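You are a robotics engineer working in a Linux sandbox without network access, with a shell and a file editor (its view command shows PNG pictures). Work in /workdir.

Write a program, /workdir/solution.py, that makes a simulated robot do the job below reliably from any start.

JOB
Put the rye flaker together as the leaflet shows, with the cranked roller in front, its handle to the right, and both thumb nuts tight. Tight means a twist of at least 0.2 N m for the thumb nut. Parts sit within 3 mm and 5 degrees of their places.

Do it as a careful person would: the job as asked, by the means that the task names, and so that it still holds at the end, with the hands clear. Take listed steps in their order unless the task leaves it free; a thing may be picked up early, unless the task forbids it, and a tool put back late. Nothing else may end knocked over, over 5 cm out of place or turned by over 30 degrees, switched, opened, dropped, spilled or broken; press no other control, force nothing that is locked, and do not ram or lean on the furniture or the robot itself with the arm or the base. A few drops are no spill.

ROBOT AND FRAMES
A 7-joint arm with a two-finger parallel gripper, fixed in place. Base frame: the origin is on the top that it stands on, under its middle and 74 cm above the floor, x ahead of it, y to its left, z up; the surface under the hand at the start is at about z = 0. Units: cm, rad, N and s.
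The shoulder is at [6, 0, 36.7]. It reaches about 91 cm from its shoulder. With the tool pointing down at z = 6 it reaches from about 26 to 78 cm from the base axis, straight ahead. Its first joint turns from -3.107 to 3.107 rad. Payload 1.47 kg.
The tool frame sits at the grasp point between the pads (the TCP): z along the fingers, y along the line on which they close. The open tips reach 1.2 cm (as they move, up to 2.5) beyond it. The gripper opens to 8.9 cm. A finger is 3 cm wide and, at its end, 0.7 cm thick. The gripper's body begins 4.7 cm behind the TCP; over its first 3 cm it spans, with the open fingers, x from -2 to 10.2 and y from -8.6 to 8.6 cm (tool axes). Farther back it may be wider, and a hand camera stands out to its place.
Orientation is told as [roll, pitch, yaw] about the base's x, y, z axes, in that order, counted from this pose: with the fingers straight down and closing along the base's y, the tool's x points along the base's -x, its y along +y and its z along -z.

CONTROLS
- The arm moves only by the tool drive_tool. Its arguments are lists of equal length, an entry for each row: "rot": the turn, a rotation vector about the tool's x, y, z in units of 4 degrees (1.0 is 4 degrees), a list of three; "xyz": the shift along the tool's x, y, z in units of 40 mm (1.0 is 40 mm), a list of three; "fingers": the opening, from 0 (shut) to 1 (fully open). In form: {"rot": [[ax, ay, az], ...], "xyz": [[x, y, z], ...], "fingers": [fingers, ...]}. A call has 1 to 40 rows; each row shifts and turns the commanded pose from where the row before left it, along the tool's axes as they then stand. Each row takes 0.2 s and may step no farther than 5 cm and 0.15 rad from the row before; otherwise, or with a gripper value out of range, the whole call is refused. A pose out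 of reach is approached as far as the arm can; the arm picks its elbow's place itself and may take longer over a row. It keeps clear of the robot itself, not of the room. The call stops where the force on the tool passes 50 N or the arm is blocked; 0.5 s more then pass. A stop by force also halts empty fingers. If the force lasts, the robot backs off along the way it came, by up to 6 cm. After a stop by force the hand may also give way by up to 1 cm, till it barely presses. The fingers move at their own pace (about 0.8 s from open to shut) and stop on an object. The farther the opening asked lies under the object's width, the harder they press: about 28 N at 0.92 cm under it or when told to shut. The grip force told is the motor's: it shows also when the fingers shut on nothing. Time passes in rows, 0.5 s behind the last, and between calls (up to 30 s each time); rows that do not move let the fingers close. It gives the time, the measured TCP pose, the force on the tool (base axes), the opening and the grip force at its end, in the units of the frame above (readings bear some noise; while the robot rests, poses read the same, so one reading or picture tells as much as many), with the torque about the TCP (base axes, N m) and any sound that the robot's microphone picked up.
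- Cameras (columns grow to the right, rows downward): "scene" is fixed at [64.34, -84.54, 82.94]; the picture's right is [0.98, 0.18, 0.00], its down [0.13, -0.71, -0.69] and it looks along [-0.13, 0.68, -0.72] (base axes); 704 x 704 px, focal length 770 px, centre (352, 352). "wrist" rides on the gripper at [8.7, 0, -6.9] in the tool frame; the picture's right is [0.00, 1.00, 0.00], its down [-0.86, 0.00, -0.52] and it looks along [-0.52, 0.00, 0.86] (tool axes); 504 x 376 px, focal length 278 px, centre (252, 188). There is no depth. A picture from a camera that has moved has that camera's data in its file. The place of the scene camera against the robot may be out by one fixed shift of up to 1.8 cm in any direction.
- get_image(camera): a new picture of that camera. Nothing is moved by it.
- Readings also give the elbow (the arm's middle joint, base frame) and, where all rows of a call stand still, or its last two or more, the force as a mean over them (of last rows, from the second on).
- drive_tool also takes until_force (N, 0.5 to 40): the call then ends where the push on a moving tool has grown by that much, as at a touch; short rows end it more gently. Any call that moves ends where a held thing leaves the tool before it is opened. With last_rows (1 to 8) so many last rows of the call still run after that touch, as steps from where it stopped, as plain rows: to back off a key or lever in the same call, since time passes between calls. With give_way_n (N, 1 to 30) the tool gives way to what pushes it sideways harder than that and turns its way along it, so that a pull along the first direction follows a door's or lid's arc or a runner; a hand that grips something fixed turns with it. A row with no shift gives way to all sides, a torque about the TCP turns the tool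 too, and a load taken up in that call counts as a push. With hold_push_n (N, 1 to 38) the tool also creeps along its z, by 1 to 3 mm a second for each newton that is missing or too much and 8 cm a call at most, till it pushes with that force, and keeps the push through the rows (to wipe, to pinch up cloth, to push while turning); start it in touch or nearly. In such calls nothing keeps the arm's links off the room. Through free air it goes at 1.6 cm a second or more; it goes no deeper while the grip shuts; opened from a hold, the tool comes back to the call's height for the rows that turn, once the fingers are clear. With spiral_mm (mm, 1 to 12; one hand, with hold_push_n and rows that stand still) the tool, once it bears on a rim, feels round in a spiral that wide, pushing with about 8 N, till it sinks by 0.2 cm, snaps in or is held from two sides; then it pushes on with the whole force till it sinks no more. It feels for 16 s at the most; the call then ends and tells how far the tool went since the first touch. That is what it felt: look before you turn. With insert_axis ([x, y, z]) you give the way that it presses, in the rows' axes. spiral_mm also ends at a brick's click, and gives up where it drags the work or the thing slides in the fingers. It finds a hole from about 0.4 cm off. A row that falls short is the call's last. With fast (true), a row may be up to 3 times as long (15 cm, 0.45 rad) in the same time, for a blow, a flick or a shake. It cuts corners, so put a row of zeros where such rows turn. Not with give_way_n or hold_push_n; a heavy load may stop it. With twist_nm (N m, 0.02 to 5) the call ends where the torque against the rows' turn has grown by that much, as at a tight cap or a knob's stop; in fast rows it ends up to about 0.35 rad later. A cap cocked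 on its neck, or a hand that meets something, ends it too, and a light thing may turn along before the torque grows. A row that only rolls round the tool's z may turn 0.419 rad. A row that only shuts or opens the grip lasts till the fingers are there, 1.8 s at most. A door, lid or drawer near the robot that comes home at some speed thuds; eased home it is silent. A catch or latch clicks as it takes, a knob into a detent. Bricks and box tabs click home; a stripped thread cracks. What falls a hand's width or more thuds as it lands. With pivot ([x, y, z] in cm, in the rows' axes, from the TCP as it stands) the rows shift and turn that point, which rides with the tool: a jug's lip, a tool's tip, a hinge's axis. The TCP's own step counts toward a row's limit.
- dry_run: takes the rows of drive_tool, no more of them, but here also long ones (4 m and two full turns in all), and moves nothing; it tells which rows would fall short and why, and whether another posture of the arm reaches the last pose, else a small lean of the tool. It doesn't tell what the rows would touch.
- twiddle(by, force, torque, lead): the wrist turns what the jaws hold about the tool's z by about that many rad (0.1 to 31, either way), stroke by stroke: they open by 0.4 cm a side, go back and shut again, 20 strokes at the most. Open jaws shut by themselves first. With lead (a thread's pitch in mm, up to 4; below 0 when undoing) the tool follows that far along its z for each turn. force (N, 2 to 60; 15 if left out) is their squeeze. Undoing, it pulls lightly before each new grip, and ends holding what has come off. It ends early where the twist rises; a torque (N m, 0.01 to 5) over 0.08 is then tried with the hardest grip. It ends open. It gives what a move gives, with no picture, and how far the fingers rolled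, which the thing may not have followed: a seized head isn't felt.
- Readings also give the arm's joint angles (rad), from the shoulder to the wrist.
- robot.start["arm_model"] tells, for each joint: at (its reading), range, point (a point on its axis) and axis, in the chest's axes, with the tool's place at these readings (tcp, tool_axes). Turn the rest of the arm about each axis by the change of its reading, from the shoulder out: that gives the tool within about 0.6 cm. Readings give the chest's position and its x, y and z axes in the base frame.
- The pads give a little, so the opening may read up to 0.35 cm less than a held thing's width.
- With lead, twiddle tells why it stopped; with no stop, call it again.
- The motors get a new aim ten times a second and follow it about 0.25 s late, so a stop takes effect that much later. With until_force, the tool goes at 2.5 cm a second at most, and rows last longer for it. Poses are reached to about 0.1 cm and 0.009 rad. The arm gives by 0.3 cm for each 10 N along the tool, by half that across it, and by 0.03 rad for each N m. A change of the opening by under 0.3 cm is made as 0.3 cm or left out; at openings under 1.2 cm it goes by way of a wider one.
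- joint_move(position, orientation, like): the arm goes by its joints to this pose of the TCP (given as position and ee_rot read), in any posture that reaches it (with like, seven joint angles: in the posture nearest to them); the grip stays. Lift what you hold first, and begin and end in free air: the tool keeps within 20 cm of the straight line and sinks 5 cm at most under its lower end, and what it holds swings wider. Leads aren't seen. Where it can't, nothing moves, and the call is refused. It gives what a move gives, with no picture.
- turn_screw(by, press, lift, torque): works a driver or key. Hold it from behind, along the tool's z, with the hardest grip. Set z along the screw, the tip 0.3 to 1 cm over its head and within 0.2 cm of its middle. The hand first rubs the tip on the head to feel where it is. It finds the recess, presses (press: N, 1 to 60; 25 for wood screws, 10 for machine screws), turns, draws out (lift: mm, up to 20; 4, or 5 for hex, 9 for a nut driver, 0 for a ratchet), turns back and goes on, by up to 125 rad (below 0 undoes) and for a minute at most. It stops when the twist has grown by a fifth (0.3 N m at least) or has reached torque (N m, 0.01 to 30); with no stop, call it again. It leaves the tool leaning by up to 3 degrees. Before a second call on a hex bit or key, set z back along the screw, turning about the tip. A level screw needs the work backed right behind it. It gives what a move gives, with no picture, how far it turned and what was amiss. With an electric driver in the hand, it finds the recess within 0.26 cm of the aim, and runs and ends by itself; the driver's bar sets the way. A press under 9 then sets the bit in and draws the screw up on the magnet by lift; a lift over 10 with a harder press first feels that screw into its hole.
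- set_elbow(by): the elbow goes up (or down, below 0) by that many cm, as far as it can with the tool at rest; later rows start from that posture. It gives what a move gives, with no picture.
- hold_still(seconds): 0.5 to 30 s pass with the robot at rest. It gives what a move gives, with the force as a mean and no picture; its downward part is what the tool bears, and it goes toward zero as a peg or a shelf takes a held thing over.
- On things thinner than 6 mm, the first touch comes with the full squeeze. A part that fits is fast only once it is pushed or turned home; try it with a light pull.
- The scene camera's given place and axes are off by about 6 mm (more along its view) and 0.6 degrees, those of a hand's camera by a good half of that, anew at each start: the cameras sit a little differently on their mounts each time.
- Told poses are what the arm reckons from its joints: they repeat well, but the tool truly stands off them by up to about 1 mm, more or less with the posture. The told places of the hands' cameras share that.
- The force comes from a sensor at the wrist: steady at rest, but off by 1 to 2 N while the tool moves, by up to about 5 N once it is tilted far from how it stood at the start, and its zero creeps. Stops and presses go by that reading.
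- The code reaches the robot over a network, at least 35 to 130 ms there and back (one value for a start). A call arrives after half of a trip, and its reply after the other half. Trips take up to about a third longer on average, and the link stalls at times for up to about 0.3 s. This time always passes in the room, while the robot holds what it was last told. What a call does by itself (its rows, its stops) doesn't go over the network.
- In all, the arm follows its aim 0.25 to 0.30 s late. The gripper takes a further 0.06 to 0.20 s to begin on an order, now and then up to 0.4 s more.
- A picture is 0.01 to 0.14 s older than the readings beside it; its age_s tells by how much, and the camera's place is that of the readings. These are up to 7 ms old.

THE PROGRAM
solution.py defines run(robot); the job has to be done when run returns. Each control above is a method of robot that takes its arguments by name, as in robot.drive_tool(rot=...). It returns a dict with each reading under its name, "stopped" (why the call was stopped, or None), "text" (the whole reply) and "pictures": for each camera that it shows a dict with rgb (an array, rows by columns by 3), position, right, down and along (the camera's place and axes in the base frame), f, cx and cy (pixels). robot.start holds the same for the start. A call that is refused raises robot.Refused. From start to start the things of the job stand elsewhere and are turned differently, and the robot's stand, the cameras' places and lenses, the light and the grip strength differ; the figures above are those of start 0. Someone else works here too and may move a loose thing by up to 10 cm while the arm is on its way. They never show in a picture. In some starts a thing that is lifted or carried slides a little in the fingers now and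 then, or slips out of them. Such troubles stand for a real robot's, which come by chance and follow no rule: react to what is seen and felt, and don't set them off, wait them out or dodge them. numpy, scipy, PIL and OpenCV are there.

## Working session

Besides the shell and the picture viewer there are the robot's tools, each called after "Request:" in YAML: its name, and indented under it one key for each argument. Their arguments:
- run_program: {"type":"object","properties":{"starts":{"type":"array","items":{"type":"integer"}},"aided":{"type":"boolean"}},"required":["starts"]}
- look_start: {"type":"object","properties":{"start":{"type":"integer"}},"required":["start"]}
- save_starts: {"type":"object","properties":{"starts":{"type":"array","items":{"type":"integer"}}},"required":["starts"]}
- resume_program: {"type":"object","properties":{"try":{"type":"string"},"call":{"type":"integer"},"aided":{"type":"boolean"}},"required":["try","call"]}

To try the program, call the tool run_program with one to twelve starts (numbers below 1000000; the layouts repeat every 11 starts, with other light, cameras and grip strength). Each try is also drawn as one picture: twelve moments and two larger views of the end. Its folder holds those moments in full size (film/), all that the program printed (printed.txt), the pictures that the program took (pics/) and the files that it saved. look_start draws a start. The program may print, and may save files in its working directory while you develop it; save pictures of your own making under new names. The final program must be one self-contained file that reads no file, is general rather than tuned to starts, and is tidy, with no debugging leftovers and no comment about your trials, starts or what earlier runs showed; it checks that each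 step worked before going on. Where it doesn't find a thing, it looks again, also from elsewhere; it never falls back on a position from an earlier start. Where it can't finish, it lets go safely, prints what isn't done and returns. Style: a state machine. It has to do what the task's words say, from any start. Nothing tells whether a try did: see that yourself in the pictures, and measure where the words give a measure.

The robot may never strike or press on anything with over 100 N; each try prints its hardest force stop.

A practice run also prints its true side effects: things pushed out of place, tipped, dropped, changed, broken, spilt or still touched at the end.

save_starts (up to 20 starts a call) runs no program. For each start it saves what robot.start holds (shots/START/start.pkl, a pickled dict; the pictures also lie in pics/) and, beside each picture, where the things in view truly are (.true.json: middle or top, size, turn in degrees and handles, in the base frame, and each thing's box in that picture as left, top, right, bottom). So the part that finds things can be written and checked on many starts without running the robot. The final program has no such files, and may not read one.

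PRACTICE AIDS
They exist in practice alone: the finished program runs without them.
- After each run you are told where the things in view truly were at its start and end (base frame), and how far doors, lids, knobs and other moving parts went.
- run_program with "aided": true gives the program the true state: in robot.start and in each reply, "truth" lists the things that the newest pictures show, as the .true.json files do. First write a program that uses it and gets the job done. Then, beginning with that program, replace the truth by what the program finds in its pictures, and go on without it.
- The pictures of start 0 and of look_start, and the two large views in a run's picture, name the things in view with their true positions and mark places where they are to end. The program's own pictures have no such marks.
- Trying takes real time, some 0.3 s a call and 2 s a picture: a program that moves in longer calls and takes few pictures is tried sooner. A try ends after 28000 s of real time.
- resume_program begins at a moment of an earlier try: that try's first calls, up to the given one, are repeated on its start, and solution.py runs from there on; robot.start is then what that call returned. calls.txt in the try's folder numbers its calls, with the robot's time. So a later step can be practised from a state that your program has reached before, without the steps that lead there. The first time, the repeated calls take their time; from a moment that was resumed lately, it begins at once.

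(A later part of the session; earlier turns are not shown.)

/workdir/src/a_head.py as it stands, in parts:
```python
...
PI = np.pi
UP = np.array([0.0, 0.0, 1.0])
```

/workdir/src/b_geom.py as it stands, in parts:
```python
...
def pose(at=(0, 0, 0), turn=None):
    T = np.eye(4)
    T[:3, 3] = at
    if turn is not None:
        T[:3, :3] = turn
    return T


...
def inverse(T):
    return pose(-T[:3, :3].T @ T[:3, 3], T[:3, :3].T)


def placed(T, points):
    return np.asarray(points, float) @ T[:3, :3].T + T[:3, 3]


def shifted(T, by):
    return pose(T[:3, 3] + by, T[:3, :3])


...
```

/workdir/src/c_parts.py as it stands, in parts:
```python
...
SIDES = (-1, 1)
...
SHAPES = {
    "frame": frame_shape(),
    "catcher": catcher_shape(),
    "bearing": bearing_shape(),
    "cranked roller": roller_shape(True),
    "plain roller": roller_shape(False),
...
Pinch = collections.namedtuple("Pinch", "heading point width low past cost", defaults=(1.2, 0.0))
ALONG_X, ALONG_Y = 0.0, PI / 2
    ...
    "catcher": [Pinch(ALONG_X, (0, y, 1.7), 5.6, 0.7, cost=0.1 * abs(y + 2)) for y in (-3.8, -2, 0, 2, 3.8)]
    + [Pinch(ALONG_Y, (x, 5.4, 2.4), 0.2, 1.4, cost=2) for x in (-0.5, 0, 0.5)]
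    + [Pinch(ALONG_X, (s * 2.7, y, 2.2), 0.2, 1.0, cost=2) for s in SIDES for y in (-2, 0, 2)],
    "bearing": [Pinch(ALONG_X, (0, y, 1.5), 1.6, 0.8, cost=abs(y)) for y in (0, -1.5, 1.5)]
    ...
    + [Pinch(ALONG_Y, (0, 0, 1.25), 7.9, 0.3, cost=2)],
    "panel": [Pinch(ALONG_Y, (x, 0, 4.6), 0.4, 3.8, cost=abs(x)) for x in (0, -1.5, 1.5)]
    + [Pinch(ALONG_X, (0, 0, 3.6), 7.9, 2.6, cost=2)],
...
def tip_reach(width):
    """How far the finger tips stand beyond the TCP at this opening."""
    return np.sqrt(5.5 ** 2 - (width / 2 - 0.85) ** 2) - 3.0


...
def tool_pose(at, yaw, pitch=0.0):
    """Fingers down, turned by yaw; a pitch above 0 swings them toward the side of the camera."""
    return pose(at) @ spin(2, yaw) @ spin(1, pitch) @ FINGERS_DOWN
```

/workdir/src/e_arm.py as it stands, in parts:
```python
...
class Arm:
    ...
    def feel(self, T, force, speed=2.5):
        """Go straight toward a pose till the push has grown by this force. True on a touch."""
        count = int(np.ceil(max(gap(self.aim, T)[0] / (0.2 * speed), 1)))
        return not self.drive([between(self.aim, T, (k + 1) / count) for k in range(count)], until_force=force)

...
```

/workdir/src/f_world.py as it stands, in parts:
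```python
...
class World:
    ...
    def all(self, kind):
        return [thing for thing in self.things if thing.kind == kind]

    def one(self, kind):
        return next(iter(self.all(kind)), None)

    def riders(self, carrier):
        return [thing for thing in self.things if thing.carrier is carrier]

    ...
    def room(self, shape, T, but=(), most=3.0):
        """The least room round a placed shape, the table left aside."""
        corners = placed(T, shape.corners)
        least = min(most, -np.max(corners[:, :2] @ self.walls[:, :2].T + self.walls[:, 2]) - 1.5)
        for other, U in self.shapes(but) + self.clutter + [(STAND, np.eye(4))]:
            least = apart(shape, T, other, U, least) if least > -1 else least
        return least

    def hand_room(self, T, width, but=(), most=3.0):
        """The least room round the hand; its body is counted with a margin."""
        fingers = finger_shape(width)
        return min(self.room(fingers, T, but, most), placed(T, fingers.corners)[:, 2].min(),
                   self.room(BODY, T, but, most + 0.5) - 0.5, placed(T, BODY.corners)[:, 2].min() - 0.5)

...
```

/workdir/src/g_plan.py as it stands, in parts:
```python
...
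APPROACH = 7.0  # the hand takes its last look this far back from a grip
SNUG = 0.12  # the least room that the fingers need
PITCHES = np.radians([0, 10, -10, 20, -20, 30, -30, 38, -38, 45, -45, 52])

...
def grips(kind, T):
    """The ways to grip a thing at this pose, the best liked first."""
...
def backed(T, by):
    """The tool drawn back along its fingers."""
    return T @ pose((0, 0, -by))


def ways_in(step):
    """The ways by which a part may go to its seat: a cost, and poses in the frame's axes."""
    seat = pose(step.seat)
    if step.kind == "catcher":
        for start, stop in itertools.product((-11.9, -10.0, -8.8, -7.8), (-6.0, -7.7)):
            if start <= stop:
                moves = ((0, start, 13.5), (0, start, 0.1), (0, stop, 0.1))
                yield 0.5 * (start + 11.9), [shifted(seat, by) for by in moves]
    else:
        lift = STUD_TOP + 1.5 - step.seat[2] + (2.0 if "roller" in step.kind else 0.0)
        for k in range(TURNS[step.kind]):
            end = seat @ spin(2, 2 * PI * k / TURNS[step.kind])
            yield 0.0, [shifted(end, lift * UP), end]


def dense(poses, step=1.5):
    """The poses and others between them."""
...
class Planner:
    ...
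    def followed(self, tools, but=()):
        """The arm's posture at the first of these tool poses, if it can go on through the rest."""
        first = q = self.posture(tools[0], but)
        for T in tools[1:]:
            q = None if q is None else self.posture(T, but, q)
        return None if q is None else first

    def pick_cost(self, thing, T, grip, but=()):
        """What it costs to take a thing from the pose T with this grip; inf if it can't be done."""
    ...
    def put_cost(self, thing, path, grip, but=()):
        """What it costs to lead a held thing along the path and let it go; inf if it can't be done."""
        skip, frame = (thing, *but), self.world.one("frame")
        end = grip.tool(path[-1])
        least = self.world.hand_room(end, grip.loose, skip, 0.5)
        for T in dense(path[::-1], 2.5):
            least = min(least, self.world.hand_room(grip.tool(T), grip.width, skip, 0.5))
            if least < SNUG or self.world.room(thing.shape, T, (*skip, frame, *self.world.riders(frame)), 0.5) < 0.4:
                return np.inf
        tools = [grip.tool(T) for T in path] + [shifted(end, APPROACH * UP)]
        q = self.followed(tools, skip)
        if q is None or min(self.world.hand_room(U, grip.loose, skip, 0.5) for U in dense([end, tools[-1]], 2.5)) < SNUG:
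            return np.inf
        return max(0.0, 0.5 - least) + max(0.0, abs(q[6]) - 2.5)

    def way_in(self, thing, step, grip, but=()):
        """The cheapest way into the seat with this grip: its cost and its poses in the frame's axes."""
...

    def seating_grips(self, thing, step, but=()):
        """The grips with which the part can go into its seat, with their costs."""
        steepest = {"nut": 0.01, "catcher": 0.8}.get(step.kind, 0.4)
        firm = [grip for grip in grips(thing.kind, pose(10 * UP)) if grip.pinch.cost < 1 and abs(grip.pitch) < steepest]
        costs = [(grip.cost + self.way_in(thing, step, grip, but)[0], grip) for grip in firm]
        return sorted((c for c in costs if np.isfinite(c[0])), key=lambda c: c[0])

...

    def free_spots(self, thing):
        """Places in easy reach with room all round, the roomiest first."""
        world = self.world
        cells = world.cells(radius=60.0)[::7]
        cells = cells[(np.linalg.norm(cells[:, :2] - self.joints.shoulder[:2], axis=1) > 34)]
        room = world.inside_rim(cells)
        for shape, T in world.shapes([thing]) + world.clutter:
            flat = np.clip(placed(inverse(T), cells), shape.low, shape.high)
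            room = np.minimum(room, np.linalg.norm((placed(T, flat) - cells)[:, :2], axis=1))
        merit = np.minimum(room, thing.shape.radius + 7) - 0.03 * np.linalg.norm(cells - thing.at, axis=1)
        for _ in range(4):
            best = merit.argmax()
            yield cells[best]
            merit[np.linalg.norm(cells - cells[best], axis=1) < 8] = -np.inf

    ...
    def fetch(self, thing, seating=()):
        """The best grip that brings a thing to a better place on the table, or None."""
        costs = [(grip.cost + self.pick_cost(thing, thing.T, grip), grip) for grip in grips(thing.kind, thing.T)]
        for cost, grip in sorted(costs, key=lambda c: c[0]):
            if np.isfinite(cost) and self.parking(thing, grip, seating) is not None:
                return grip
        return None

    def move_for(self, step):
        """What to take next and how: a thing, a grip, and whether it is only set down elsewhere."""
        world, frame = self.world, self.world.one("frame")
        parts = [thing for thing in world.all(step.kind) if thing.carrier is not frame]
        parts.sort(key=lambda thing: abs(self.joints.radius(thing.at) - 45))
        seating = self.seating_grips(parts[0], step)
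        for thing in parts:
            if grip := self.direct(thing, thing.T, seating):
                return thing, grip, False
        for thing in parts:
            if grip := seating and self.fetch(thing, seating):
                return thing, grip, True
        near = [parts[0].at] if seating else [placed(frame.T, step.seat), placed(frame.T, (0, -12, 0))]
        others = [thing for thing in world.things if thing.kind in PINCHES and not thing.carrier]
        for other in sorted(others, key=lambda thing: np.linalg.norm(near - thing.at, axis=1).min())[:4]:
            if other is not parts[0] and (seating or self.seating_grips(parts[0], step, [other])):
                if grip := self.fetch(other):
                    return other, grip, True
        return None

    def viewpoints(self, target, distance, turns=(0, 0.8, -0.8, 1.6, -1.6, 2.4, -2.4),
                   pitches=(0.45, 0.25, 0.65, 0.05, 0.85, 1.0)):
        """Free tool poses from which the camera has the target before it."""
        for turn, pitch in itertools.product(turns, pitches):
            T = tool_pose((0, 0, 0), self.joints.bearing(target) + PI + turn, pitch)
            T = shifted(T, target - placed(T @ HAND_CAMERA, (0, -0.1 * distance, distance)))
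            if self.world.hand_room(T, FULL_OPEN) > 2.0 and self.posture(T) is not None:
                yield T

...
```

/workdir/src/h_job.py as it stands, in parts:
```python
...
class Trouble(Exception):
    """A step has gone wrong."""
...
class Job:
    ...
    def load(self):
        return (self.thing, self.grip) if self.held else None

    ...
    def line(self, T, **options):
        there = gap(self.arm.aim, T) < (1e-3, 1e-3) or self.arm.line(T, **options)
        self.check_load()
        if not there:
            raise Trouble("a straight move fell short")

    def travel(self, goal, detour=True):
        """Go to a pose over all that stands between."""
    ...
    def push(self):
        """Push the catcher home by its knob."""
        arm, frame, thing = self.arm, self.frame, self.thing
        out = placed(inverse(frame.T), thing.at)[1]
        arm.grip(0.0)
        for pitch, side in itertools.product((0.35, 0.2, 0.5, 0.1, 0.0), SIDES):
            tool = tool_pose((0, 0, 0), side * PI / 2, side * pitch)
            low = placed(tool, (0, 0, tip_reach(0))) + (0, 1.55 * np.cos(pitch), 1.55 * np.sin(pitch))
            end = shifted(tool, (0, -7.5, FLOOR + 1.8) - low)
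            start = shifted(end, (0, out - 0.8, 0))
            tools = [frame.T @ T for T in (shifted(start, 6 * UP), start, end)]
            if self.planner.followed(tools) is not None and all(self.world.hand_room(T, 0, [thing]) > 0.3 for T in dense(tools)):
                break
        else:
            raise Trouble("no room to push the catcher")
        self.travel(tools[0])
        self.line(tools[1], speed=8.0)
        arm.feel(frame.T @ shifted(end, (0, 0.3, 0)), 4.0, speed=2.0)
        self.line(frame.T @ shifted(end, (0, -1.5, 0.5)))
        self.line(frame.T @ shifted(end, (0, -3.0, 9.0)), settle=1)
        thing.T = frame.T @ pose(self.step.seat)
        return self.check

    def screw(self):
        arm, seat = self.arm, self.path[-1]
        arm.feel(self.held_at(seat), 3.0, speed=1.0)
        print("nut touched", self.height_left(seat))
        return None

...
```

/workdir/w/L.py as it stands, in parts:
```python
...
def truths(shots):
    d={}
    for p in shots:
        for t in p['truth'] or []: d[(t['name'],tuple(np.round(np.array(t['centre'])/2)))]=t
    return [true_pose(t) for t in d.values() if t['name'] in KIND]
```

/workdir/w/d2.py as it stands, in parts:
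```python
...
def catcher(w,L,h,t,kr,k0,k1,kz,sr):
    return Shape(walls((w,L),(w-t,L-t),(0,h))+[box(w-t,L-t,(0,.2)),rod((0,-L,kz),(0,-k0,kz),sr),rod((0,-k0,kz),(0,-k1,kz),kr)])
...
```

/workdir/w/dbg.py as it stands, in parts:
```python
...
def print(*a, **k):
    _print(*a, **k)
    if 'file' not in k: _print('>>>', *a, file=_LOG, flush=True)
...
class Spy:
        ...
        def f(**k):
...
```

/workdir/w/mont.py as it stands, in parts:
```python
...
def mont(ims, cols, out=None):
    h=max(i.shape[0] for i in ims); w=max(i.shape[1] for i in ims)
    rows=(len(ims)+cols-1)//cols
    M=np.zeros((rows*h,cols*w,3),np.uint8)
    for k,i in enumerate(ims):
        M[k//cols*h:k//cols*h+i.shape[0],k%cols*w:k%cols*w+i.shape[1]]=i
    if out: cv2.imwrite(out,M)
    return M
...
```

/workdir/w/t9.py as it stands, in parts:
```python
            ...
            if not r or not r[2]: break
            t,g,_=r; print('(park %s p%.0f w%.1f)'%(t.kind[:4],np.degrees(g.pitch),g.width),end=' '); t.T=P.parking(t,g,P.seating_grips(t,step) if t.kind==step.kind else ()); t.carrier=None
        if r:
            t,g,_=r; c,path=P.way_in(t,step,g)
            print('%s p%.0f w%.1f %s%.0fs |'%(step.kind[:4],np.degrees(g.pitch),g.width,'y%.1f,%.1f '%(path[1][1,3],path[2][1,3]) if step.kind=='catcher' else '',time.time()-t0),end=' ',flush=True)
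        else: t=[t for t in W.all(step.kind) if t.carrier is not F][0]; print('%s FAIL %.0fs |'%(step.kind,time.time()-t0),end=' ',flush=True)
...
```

```bash
cd /workdir && sed -i 's/Pinch(ALONG_Y, (x, 0, 4.6), 0.4, 3.8,/Pinch(ALONG_Y, (x, 0, 4.9), 0.4, 4.05,/' src/c_parts.py && cat >> w/L.py <<'E'
def topview(items,F,ext=28,k=10,label=''):
    im=np.full((2*ext*k,2*ext*k,3),255,np.uint8); B=inverse(F)
    for g in range(-25,26,5):
        c=int((ext+g)*k); cv2.line(im,(c,0),(c,2*ext*k),(225,225,225)); cv2.line(im,(0,c),(2*ext*k,c),(225,225,225))
    for shape,T in items:
        for so in shape.solids:
            P=placed(B@T,so.corners)[:,:2]*(1,-1)
            cv2.polylines(im,[cv2.convexHull(((P+ext)*k).astype(np.int32))],True,(150,60,0),1)
    r=placed(B,(6,0,0))[:2]*(1,-1); cv2.line(im,(ext*k,ext*k),tuple(((r+ext)*k).astype(int)),(0,0,255))
    cv2.putText(im,label,(5,20),0,.7,(0,0,0),2); return im
E
cat > w/t10.py <<'E'
exec(open('/workdir/w/L.py').read())
ims=[]
for s in range(11):
    tr=truths(load('007_start%d/'%s)); F=[T for k,T in tr if k=='frame'][0]
    ims.append(topview([(SHAPES[k],T) for k,T in tr],F,k=8,label='%d r=%.0f'%(s,np.hypot(F[0,3]-6,F[1,3]))))
mont(ims,4,'w/a.png')
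E
python3 w/t10.py
```

```text
(no output)
```

View /workdir/w/a.png

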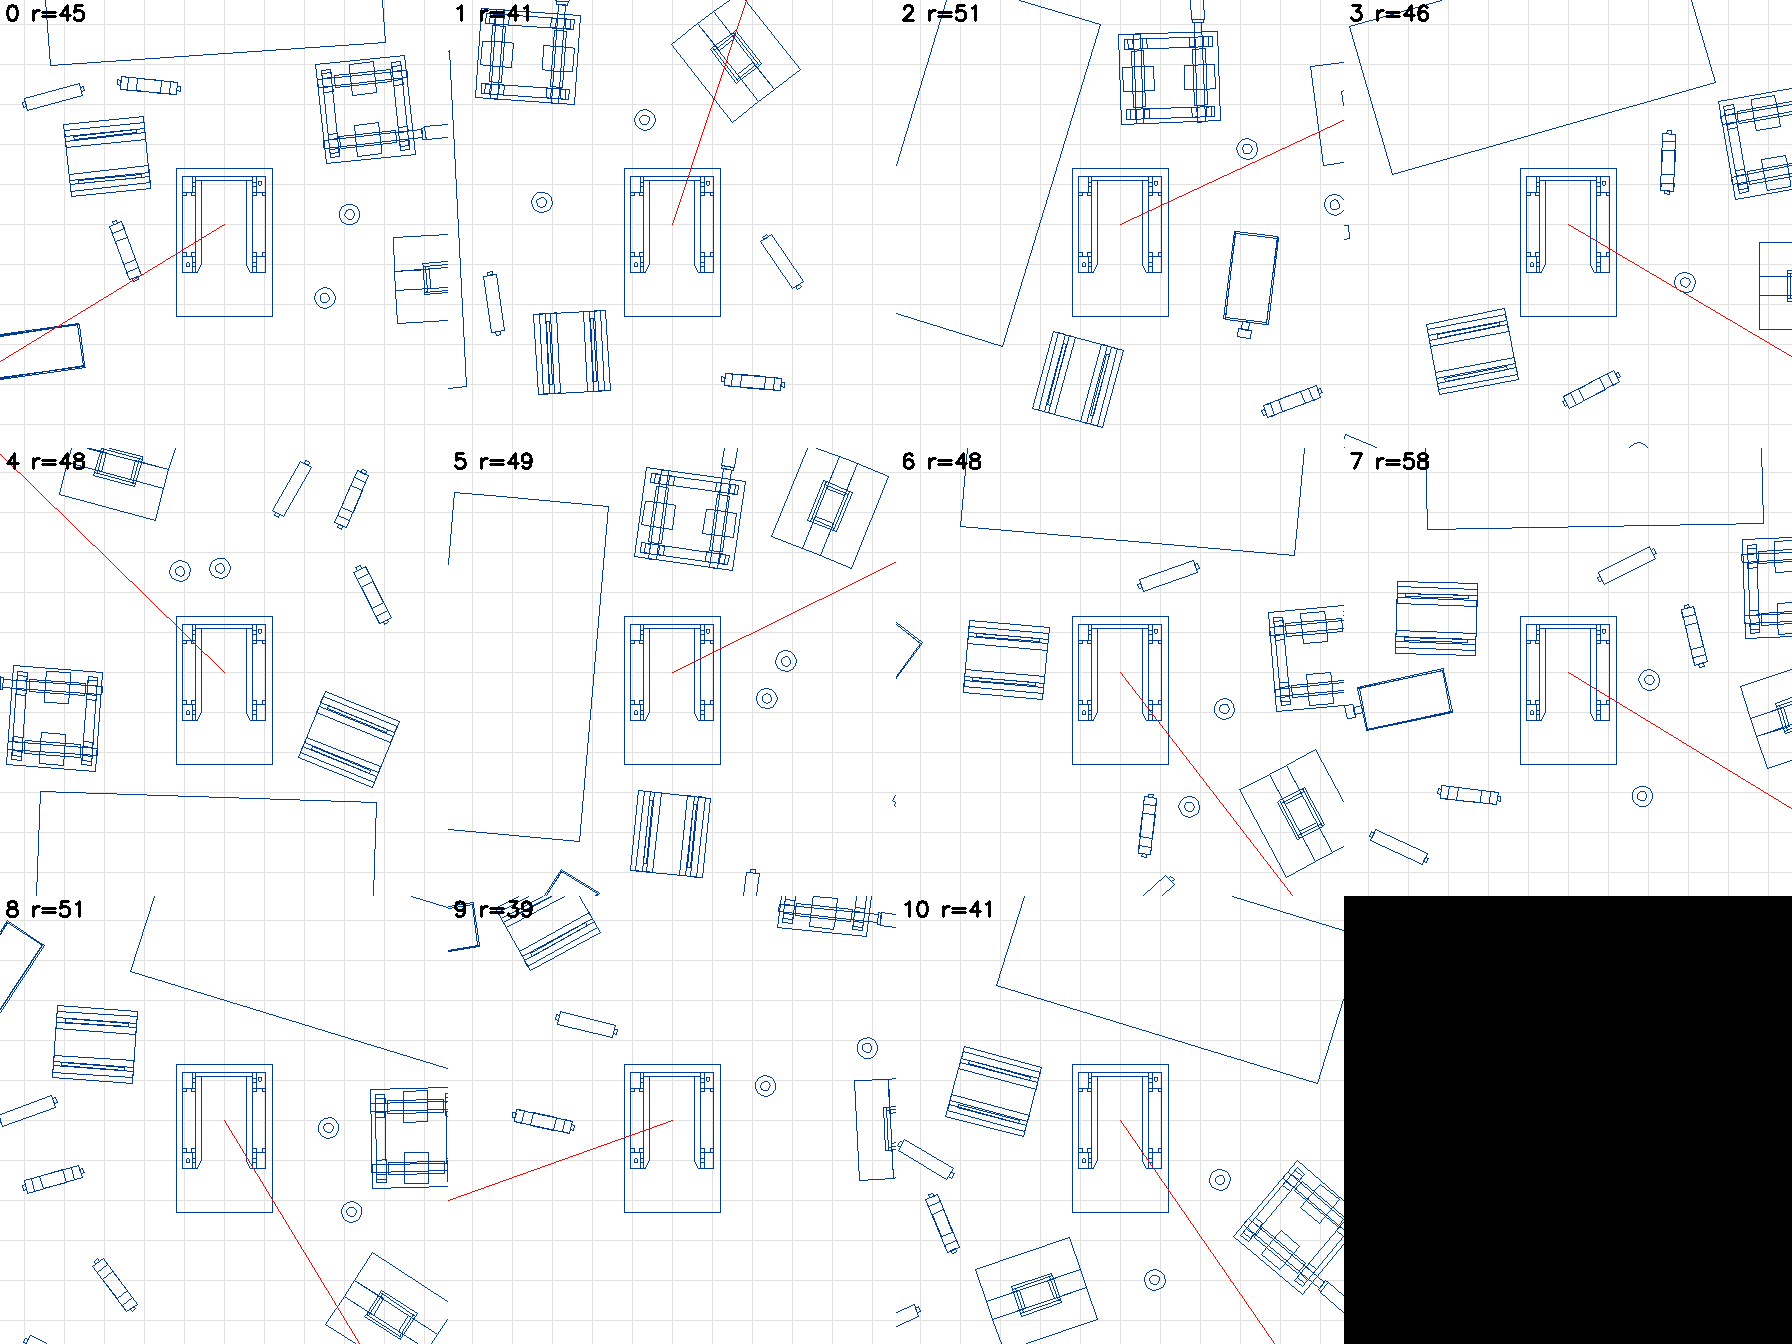

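```bash
cd /workdir && python3 - <<'E'
s=open('src/g_plan.py').read()
s=s.replace('''        for start, stop in itertools.product((-11.9, -10.0, -8.8, -7.8), (-6.0, -7.7)):
            if start <= stop:
                moves = ((0, start, 13.5), (0, start, 0.1), (0, stop, 0.1))
                yield 0.5 * (start + 11.9), [shifted(seat, by) for by in moves]''','''        for start, stop in ((-11.9, -6.0), (-11.9, -7.7), (-9.5, -6.0), (-7.7, -7.7), (-6.0, -6.0), (-5.0, -5.0)):
            moves = ((0, start, 13.5), (0, start, 0.1), (0, stop, 0.1))
            yield 0.4 * (start + 11.9) - 0.3 * (stop + 5.0), [shifted(seat, by) for by in moves]''')
a=s.index("    def seating_grips("); b=s.index("    def free_spots")
s=s[:a]+'''    def seating(self, thing, step, but=()):
        """The best few grips with which the part can go into its seat, with their costs."""
        steepest = {"nut": 0.01, "catcher": 0.6}.get(step.kind, 0.4)
        found = []
        for grip in grips(thing.kind, pose(10 * UP)):
            if grip.pinch.cost < 1 and abs(grip.pitch) < steepest and len(found) < 16:
                cost = grip.cost + self.way_in(thing, step, grip, but)[0]
                found += [(cost, grip)] if np.isfinite(cost) else []
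        return sorted(found, key=lambda f: f[0])

    def direct(self, thing, T, seating):
        """The best of the seating grips with which a thing can be taken from the pose T, or None."""
        best = (np.inf, None)
        for cost, grip in seating if T[2, 2] > 0.9 else []:
            if cost < best[0]:
                best = min(best, (cost + self.pick_cost(thing, T, grip), grip), key=lambda b: b[0])
        return best[1]

'''+s[b:]
s=s.replace("seating = self.seating_grips(parts[0], step)","seating = self.seating(parts[0], step)")
s=s.replace('''            if other is not parts[0] and (seating or self.seating_grips(parts[0], step, [other])):
                if grip := self.fetch(other):
                    return other, grip, True
''','''            if seating:
                frees = any(np.isfinite(self.pick_cost(parts[0], parts[0].T, grip, [other]))
                            for grip in grips(step.kind, parts[0].T))
            else:
                frees = self.seating(parts[0], step, [other])
            if grip := frees and self.fetch(other):
                return other, grip, True
''')
s=s.replace('''        for T in dense(path[::-1], 2.5):
''','''        for T in path[:0:-1] + dense(path, 2.5):
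''')
s=s.replace('''        least = self.world.hand_room(end, grip.loose, skip, 0.5)
''','''        if any(self.world.room(thing.shape, T, inside, 0.5) < 0.4 for T in path):
            return np.inf
        least = self.world.hand_room(end, grip.loose, skip, 0.5)
''').replace("self.world.room(thing.shape, T, (*skip, frame, *self.world.riders(frame)), 0.5) < 0.4","self.world.room(thing.shape, T, inside, 0.5) < 0.4").replace('''        end = grip.tool(path[-1])
        if any''','''        inside, end = (*skip, frame, *self.world.riders(frame)), grip.tool(path[-1])
        if any''')
s=s.replace('''    def viewpoints(''','''    def shove(self, catcher):
        """Tool poses that push the catcher home, a finger on each side of its knob; or None."""
        frame = self.world.one("frame")
        out = placed(inverse(frame.T), catcher.at)[1]

        def touching(y, side, lean):
            tool = tool_pose((0, 0, 0), side * PI / 2, side * lean)
            corner = placed(tool, (-side * 1.55, 0, tip_reach(STRADDLE)))
            return frame.T @ shifted(tool, (0, y - 5.5, 2.6 + 3.1 * np.sin(lean)) - corner)

        for last, first, side in itertools.product((0.33, 0.45), (0.33, 0.15, 0.0), SIDES):
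            start, end = touching(out - 0.6, side, first), touching(0.3, side, last)
            tools = [shifted(start, 6 * UP), start, end, backed(end, APPROACH + 2)]
            if self.followed(tools) is not None:
                if all(self.world.hand_room(T, STRADDLE, [catcher], 0.5) > 0.25 for T in dense(tools)):
                    return tools
        return None

    def viewpoints(''').replace('''PITCHES =''','''STRADDLE = 2.8  # the opening that has the catcher's knob between the fingers
PITCHES =''')
open('src/g_plan.py','w').write(s)
s=open('src/h_job.py').read().replace("seating_grips","seating")
a=s.index('''        """Push the catcher home'''); b=s.index("    def screw(")
s=s[:a]+'''        """Push the catcher home."""
        tools = self.planner.shove(self.thing)
        if tools is None:
            raise Trouble("no room to push the catcher")
        above, start, end, away = tools
        self.arm.grip(STRADDLE)
        self.travel(above)
        self.line(start, speed=8.0)
        self.arm.feel(end, 4.0, speed=2.0)
        self.line(away, speed=10.0, settle=1)
        self.thing.T = self.frame.T @ pose(self.step.seat)
        return self.check

'''+s[b:]
open('src/h_job.py','w').write(s)
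s=open('src/c_parts.py').read()
s=s.replace('''    + [Pinch(ALONG_Y, (x, 5.4, 2.4), 0.2, 1.4, cost=2) for x in (-0.5, 0, 0.5)]
''','''    + [Pinch(ALONG_Y, (x, y, 2.4), 0.2, low, cost=2) for x in (-0.9, 0, 0.9) for y, low in ((5.4, 1.4), (-5.4, 2.0))]
''')
open('src/c_parts.py','w').write(s)
s=open('w/t9.py').read().replace("seating_grips","seating").replace("            print('%s p%.0f w%.1f %s","            if step.kind=='catcher': t.T=F.T@path[-1]; print('shove',P.shove(t) is not None,end=' ')\n            print('%s p%.0f w%.1f %s").replace("if r:\n","if r and not r[2]:\n")
open('w/t9.py','w').write(s)
E
(timeout 500 python3 w/t9.py 0 1 2 3 4 5 > w/o1 2>&1 & timeout 500 python3 w/t9.py 6 7 8 9 10 > w/o2 2>&1; wait); cat w/o1 w/o2
```

```text
 0 (park catc p-10 w5.6) shove False catc p0 w5.6 y-11.9,-6.0 11s | bear p10 w1.6 1s | bear p0 w1.6 1s | cran p0 w4.0 1s | plai p0 w3.0 1s | keep p-10 w1.6 0s | keep p0 w1.6 0s | pane p0 w0.4 1s | pane p0 w0.4 0s | plat p0 w3.9 1s | nut p0 w2.6 1s | nut p0 w2.6 1s | (park hopp p38 w0.1) hopp p0 w5.5 2s | 
 1 (park catc p-20 w5.6) shove False catc p0 w5.6 y-11.9,-6.0 9s | bear p0 w1.6 0s | bear p0 w1.6 1s | (park keep p0 w1.6) cran p0 w4.0 3s | plai p0 w3.0 1s | keep p0 w1.6 0s | keep p0 w1.6 1s | pane p0 w0.4 1s | pane p0 w0.4 0s | plat p-20 w3.9 1s | nut p0 w2.6 1s | nut p0 w2.6 1s | hopp p0 w5.5 0s | 
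 2 shove False catc p0 w5.6 y-6.0,-6.0 2s | bear p0 w1.6 0s | bear p0 w1.6 1s | cran p0 w4.0 1s | plai p0 w3.0 1s | keep p0 w1.6 0s | keep p0 w1.6 1s | pane p0 w0.4 1s | pane p0 w0.4 1s | plat p-20 w3.9 1s | nut p0 w2.6 1s | nut p0 w2.6 1s | hopp p0 w5.5 0s | 
 3 shove False catc p10 w5.6 y-11.9,-6.0 3s | bear p0 w1.6 0s | bear p0 w1.6 0s | cran p0 w4.0 1s | plai p0 w3.0 1s | keep p0 w1.6 0s | keep p20 w1.6 0s | pane p0 w0.4 1s | pane p0 w0.4 1s | plat p-20 w3.9 1s | nut p0 w2.6 1s | nut p0 w2.6 1s | hopp p-10 w5.5 0s | 
 4 shove False catc p20 w5.6 y-7.7,-7.7 3s | bear p0 w1.6 0s | bear p0 w1.6 1s | cran p0 w4.0 1s | plai p0 w3.0 1s | keep p0 w1.6 0s | (park keep p30 w7.9) keep p0 w1.6 2s | pane p0 w0.4 1s | pane p0 w0.4 1s | plat p-10 w3.9 1s | nut p0 w2.6 1s | nut p0 w2.6 1s | hopp p-10 w5.5 0s | 
 5 (park catc p30 w5.6) shove False catc p0 w5.6 y-7.7,-7.7 9s | bear p0 w1.6 0s | (park bear p10 w7.9) bear p0 w1.6 2s | (park nut p0 w2.6) cran p0 w4.0 4s | plai p0 w3.0 1s | keep p0 w1.6 0s | keep p0 w1.6 0s | pane p0 w0.4 1s | pane p0 w0.4 1s | plat p0 w3.9 1s | nut p0 w2.6 1s | nut p0 w2.6 1s | hopp p0 w5.5 0s | 
 6 (park catc p0 w5.6) shove False catc p0 w5.6 y-9.5,-6.0 10s | bear p0 w1.6 0s | bear p10 w1.6 0s | cran p0 w4.0 1s | plai p0 w3.0 1s | keep p-10 w1.6 0s | keep p0 w1.6 0s | pane p0 w0.4 0s | pane p0 w0.4 0s | plat p-10 w3.9 1s | nut p0 w2.6 1s | nut p0 w2.6 1s | hopp p0 w5.5 0s | 
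 7 (park catc p20 w5.6) shove False catc p0 w5.6 y-11.9,-6.0 15s | bear p0 w1.6 1s | (park bear p30 w1.6) bear p0 w1.6 4s | (park nut p10 w2.6) cran p0 w4.0 4s | plai p0 w3.0 1s | keep p0 w1.6 0s | keep p10 w1.6 1s | pane p10 w0.4 0s | pane p20 w0.4 0s | plat p0 w3.9 1s | nut p0 w2.6 1s | nut p0 w2.6 1s | hopp p0 w5.5 0s | 
 8 catcher FAIL 5s | bear p0 w1.6 1s | bear p0 w1.6 0s | (park nut p10 w2.6) cran p0 w4.0 4s | plai p0 w3.0 1s | keep p0 w1.6 1s | keep p0 w1.6 1s | pane p0 w0.4 1s | pane p0 w0.4 1s | plat p-10 w3.9 1s | nut p0 w2.6 1s | nut p0 w2.6 1s | hopp p0 w5.5 1s | 
 9 shove False catc p0 w5.6 y-11.9,-6.0 3s | bear p0 w1.6 1s | bear p0 w1.6 0s | cran p0 w4.0 1s | plai p10 w3.0 1s | keep p0 w1.6 0s | keep p-20 w1.6 0s | pane p0 w0.4 1s | pane p0 w0.4 0s | plat p0 w3.9 0s | nut p0 w2.6 1s | (park nut p-10 w2.6) nut p0 w2.6 4s | (park hopp p30 w0.1) hopp p0 w5.5 2s | 
 10 (park catc p10 w5.6) shove False catc p0 w5.6 y-11.9,-6.0 12s | bear p0 w1.6 1s | bear p0 w1.6 1s | cran p-20 w3.0 1s | plai p10 w3.0 1s | keep p0 w1.6 0s | keep p0 w1.6 0s | pane p0 w0.4 1s | pane p0 w0.4 0s | plat p0 w3.9 1s | nut p0 w2.6 1s | nut p0 w2.6 1s | hopp p0 w5.5 0s | 
```

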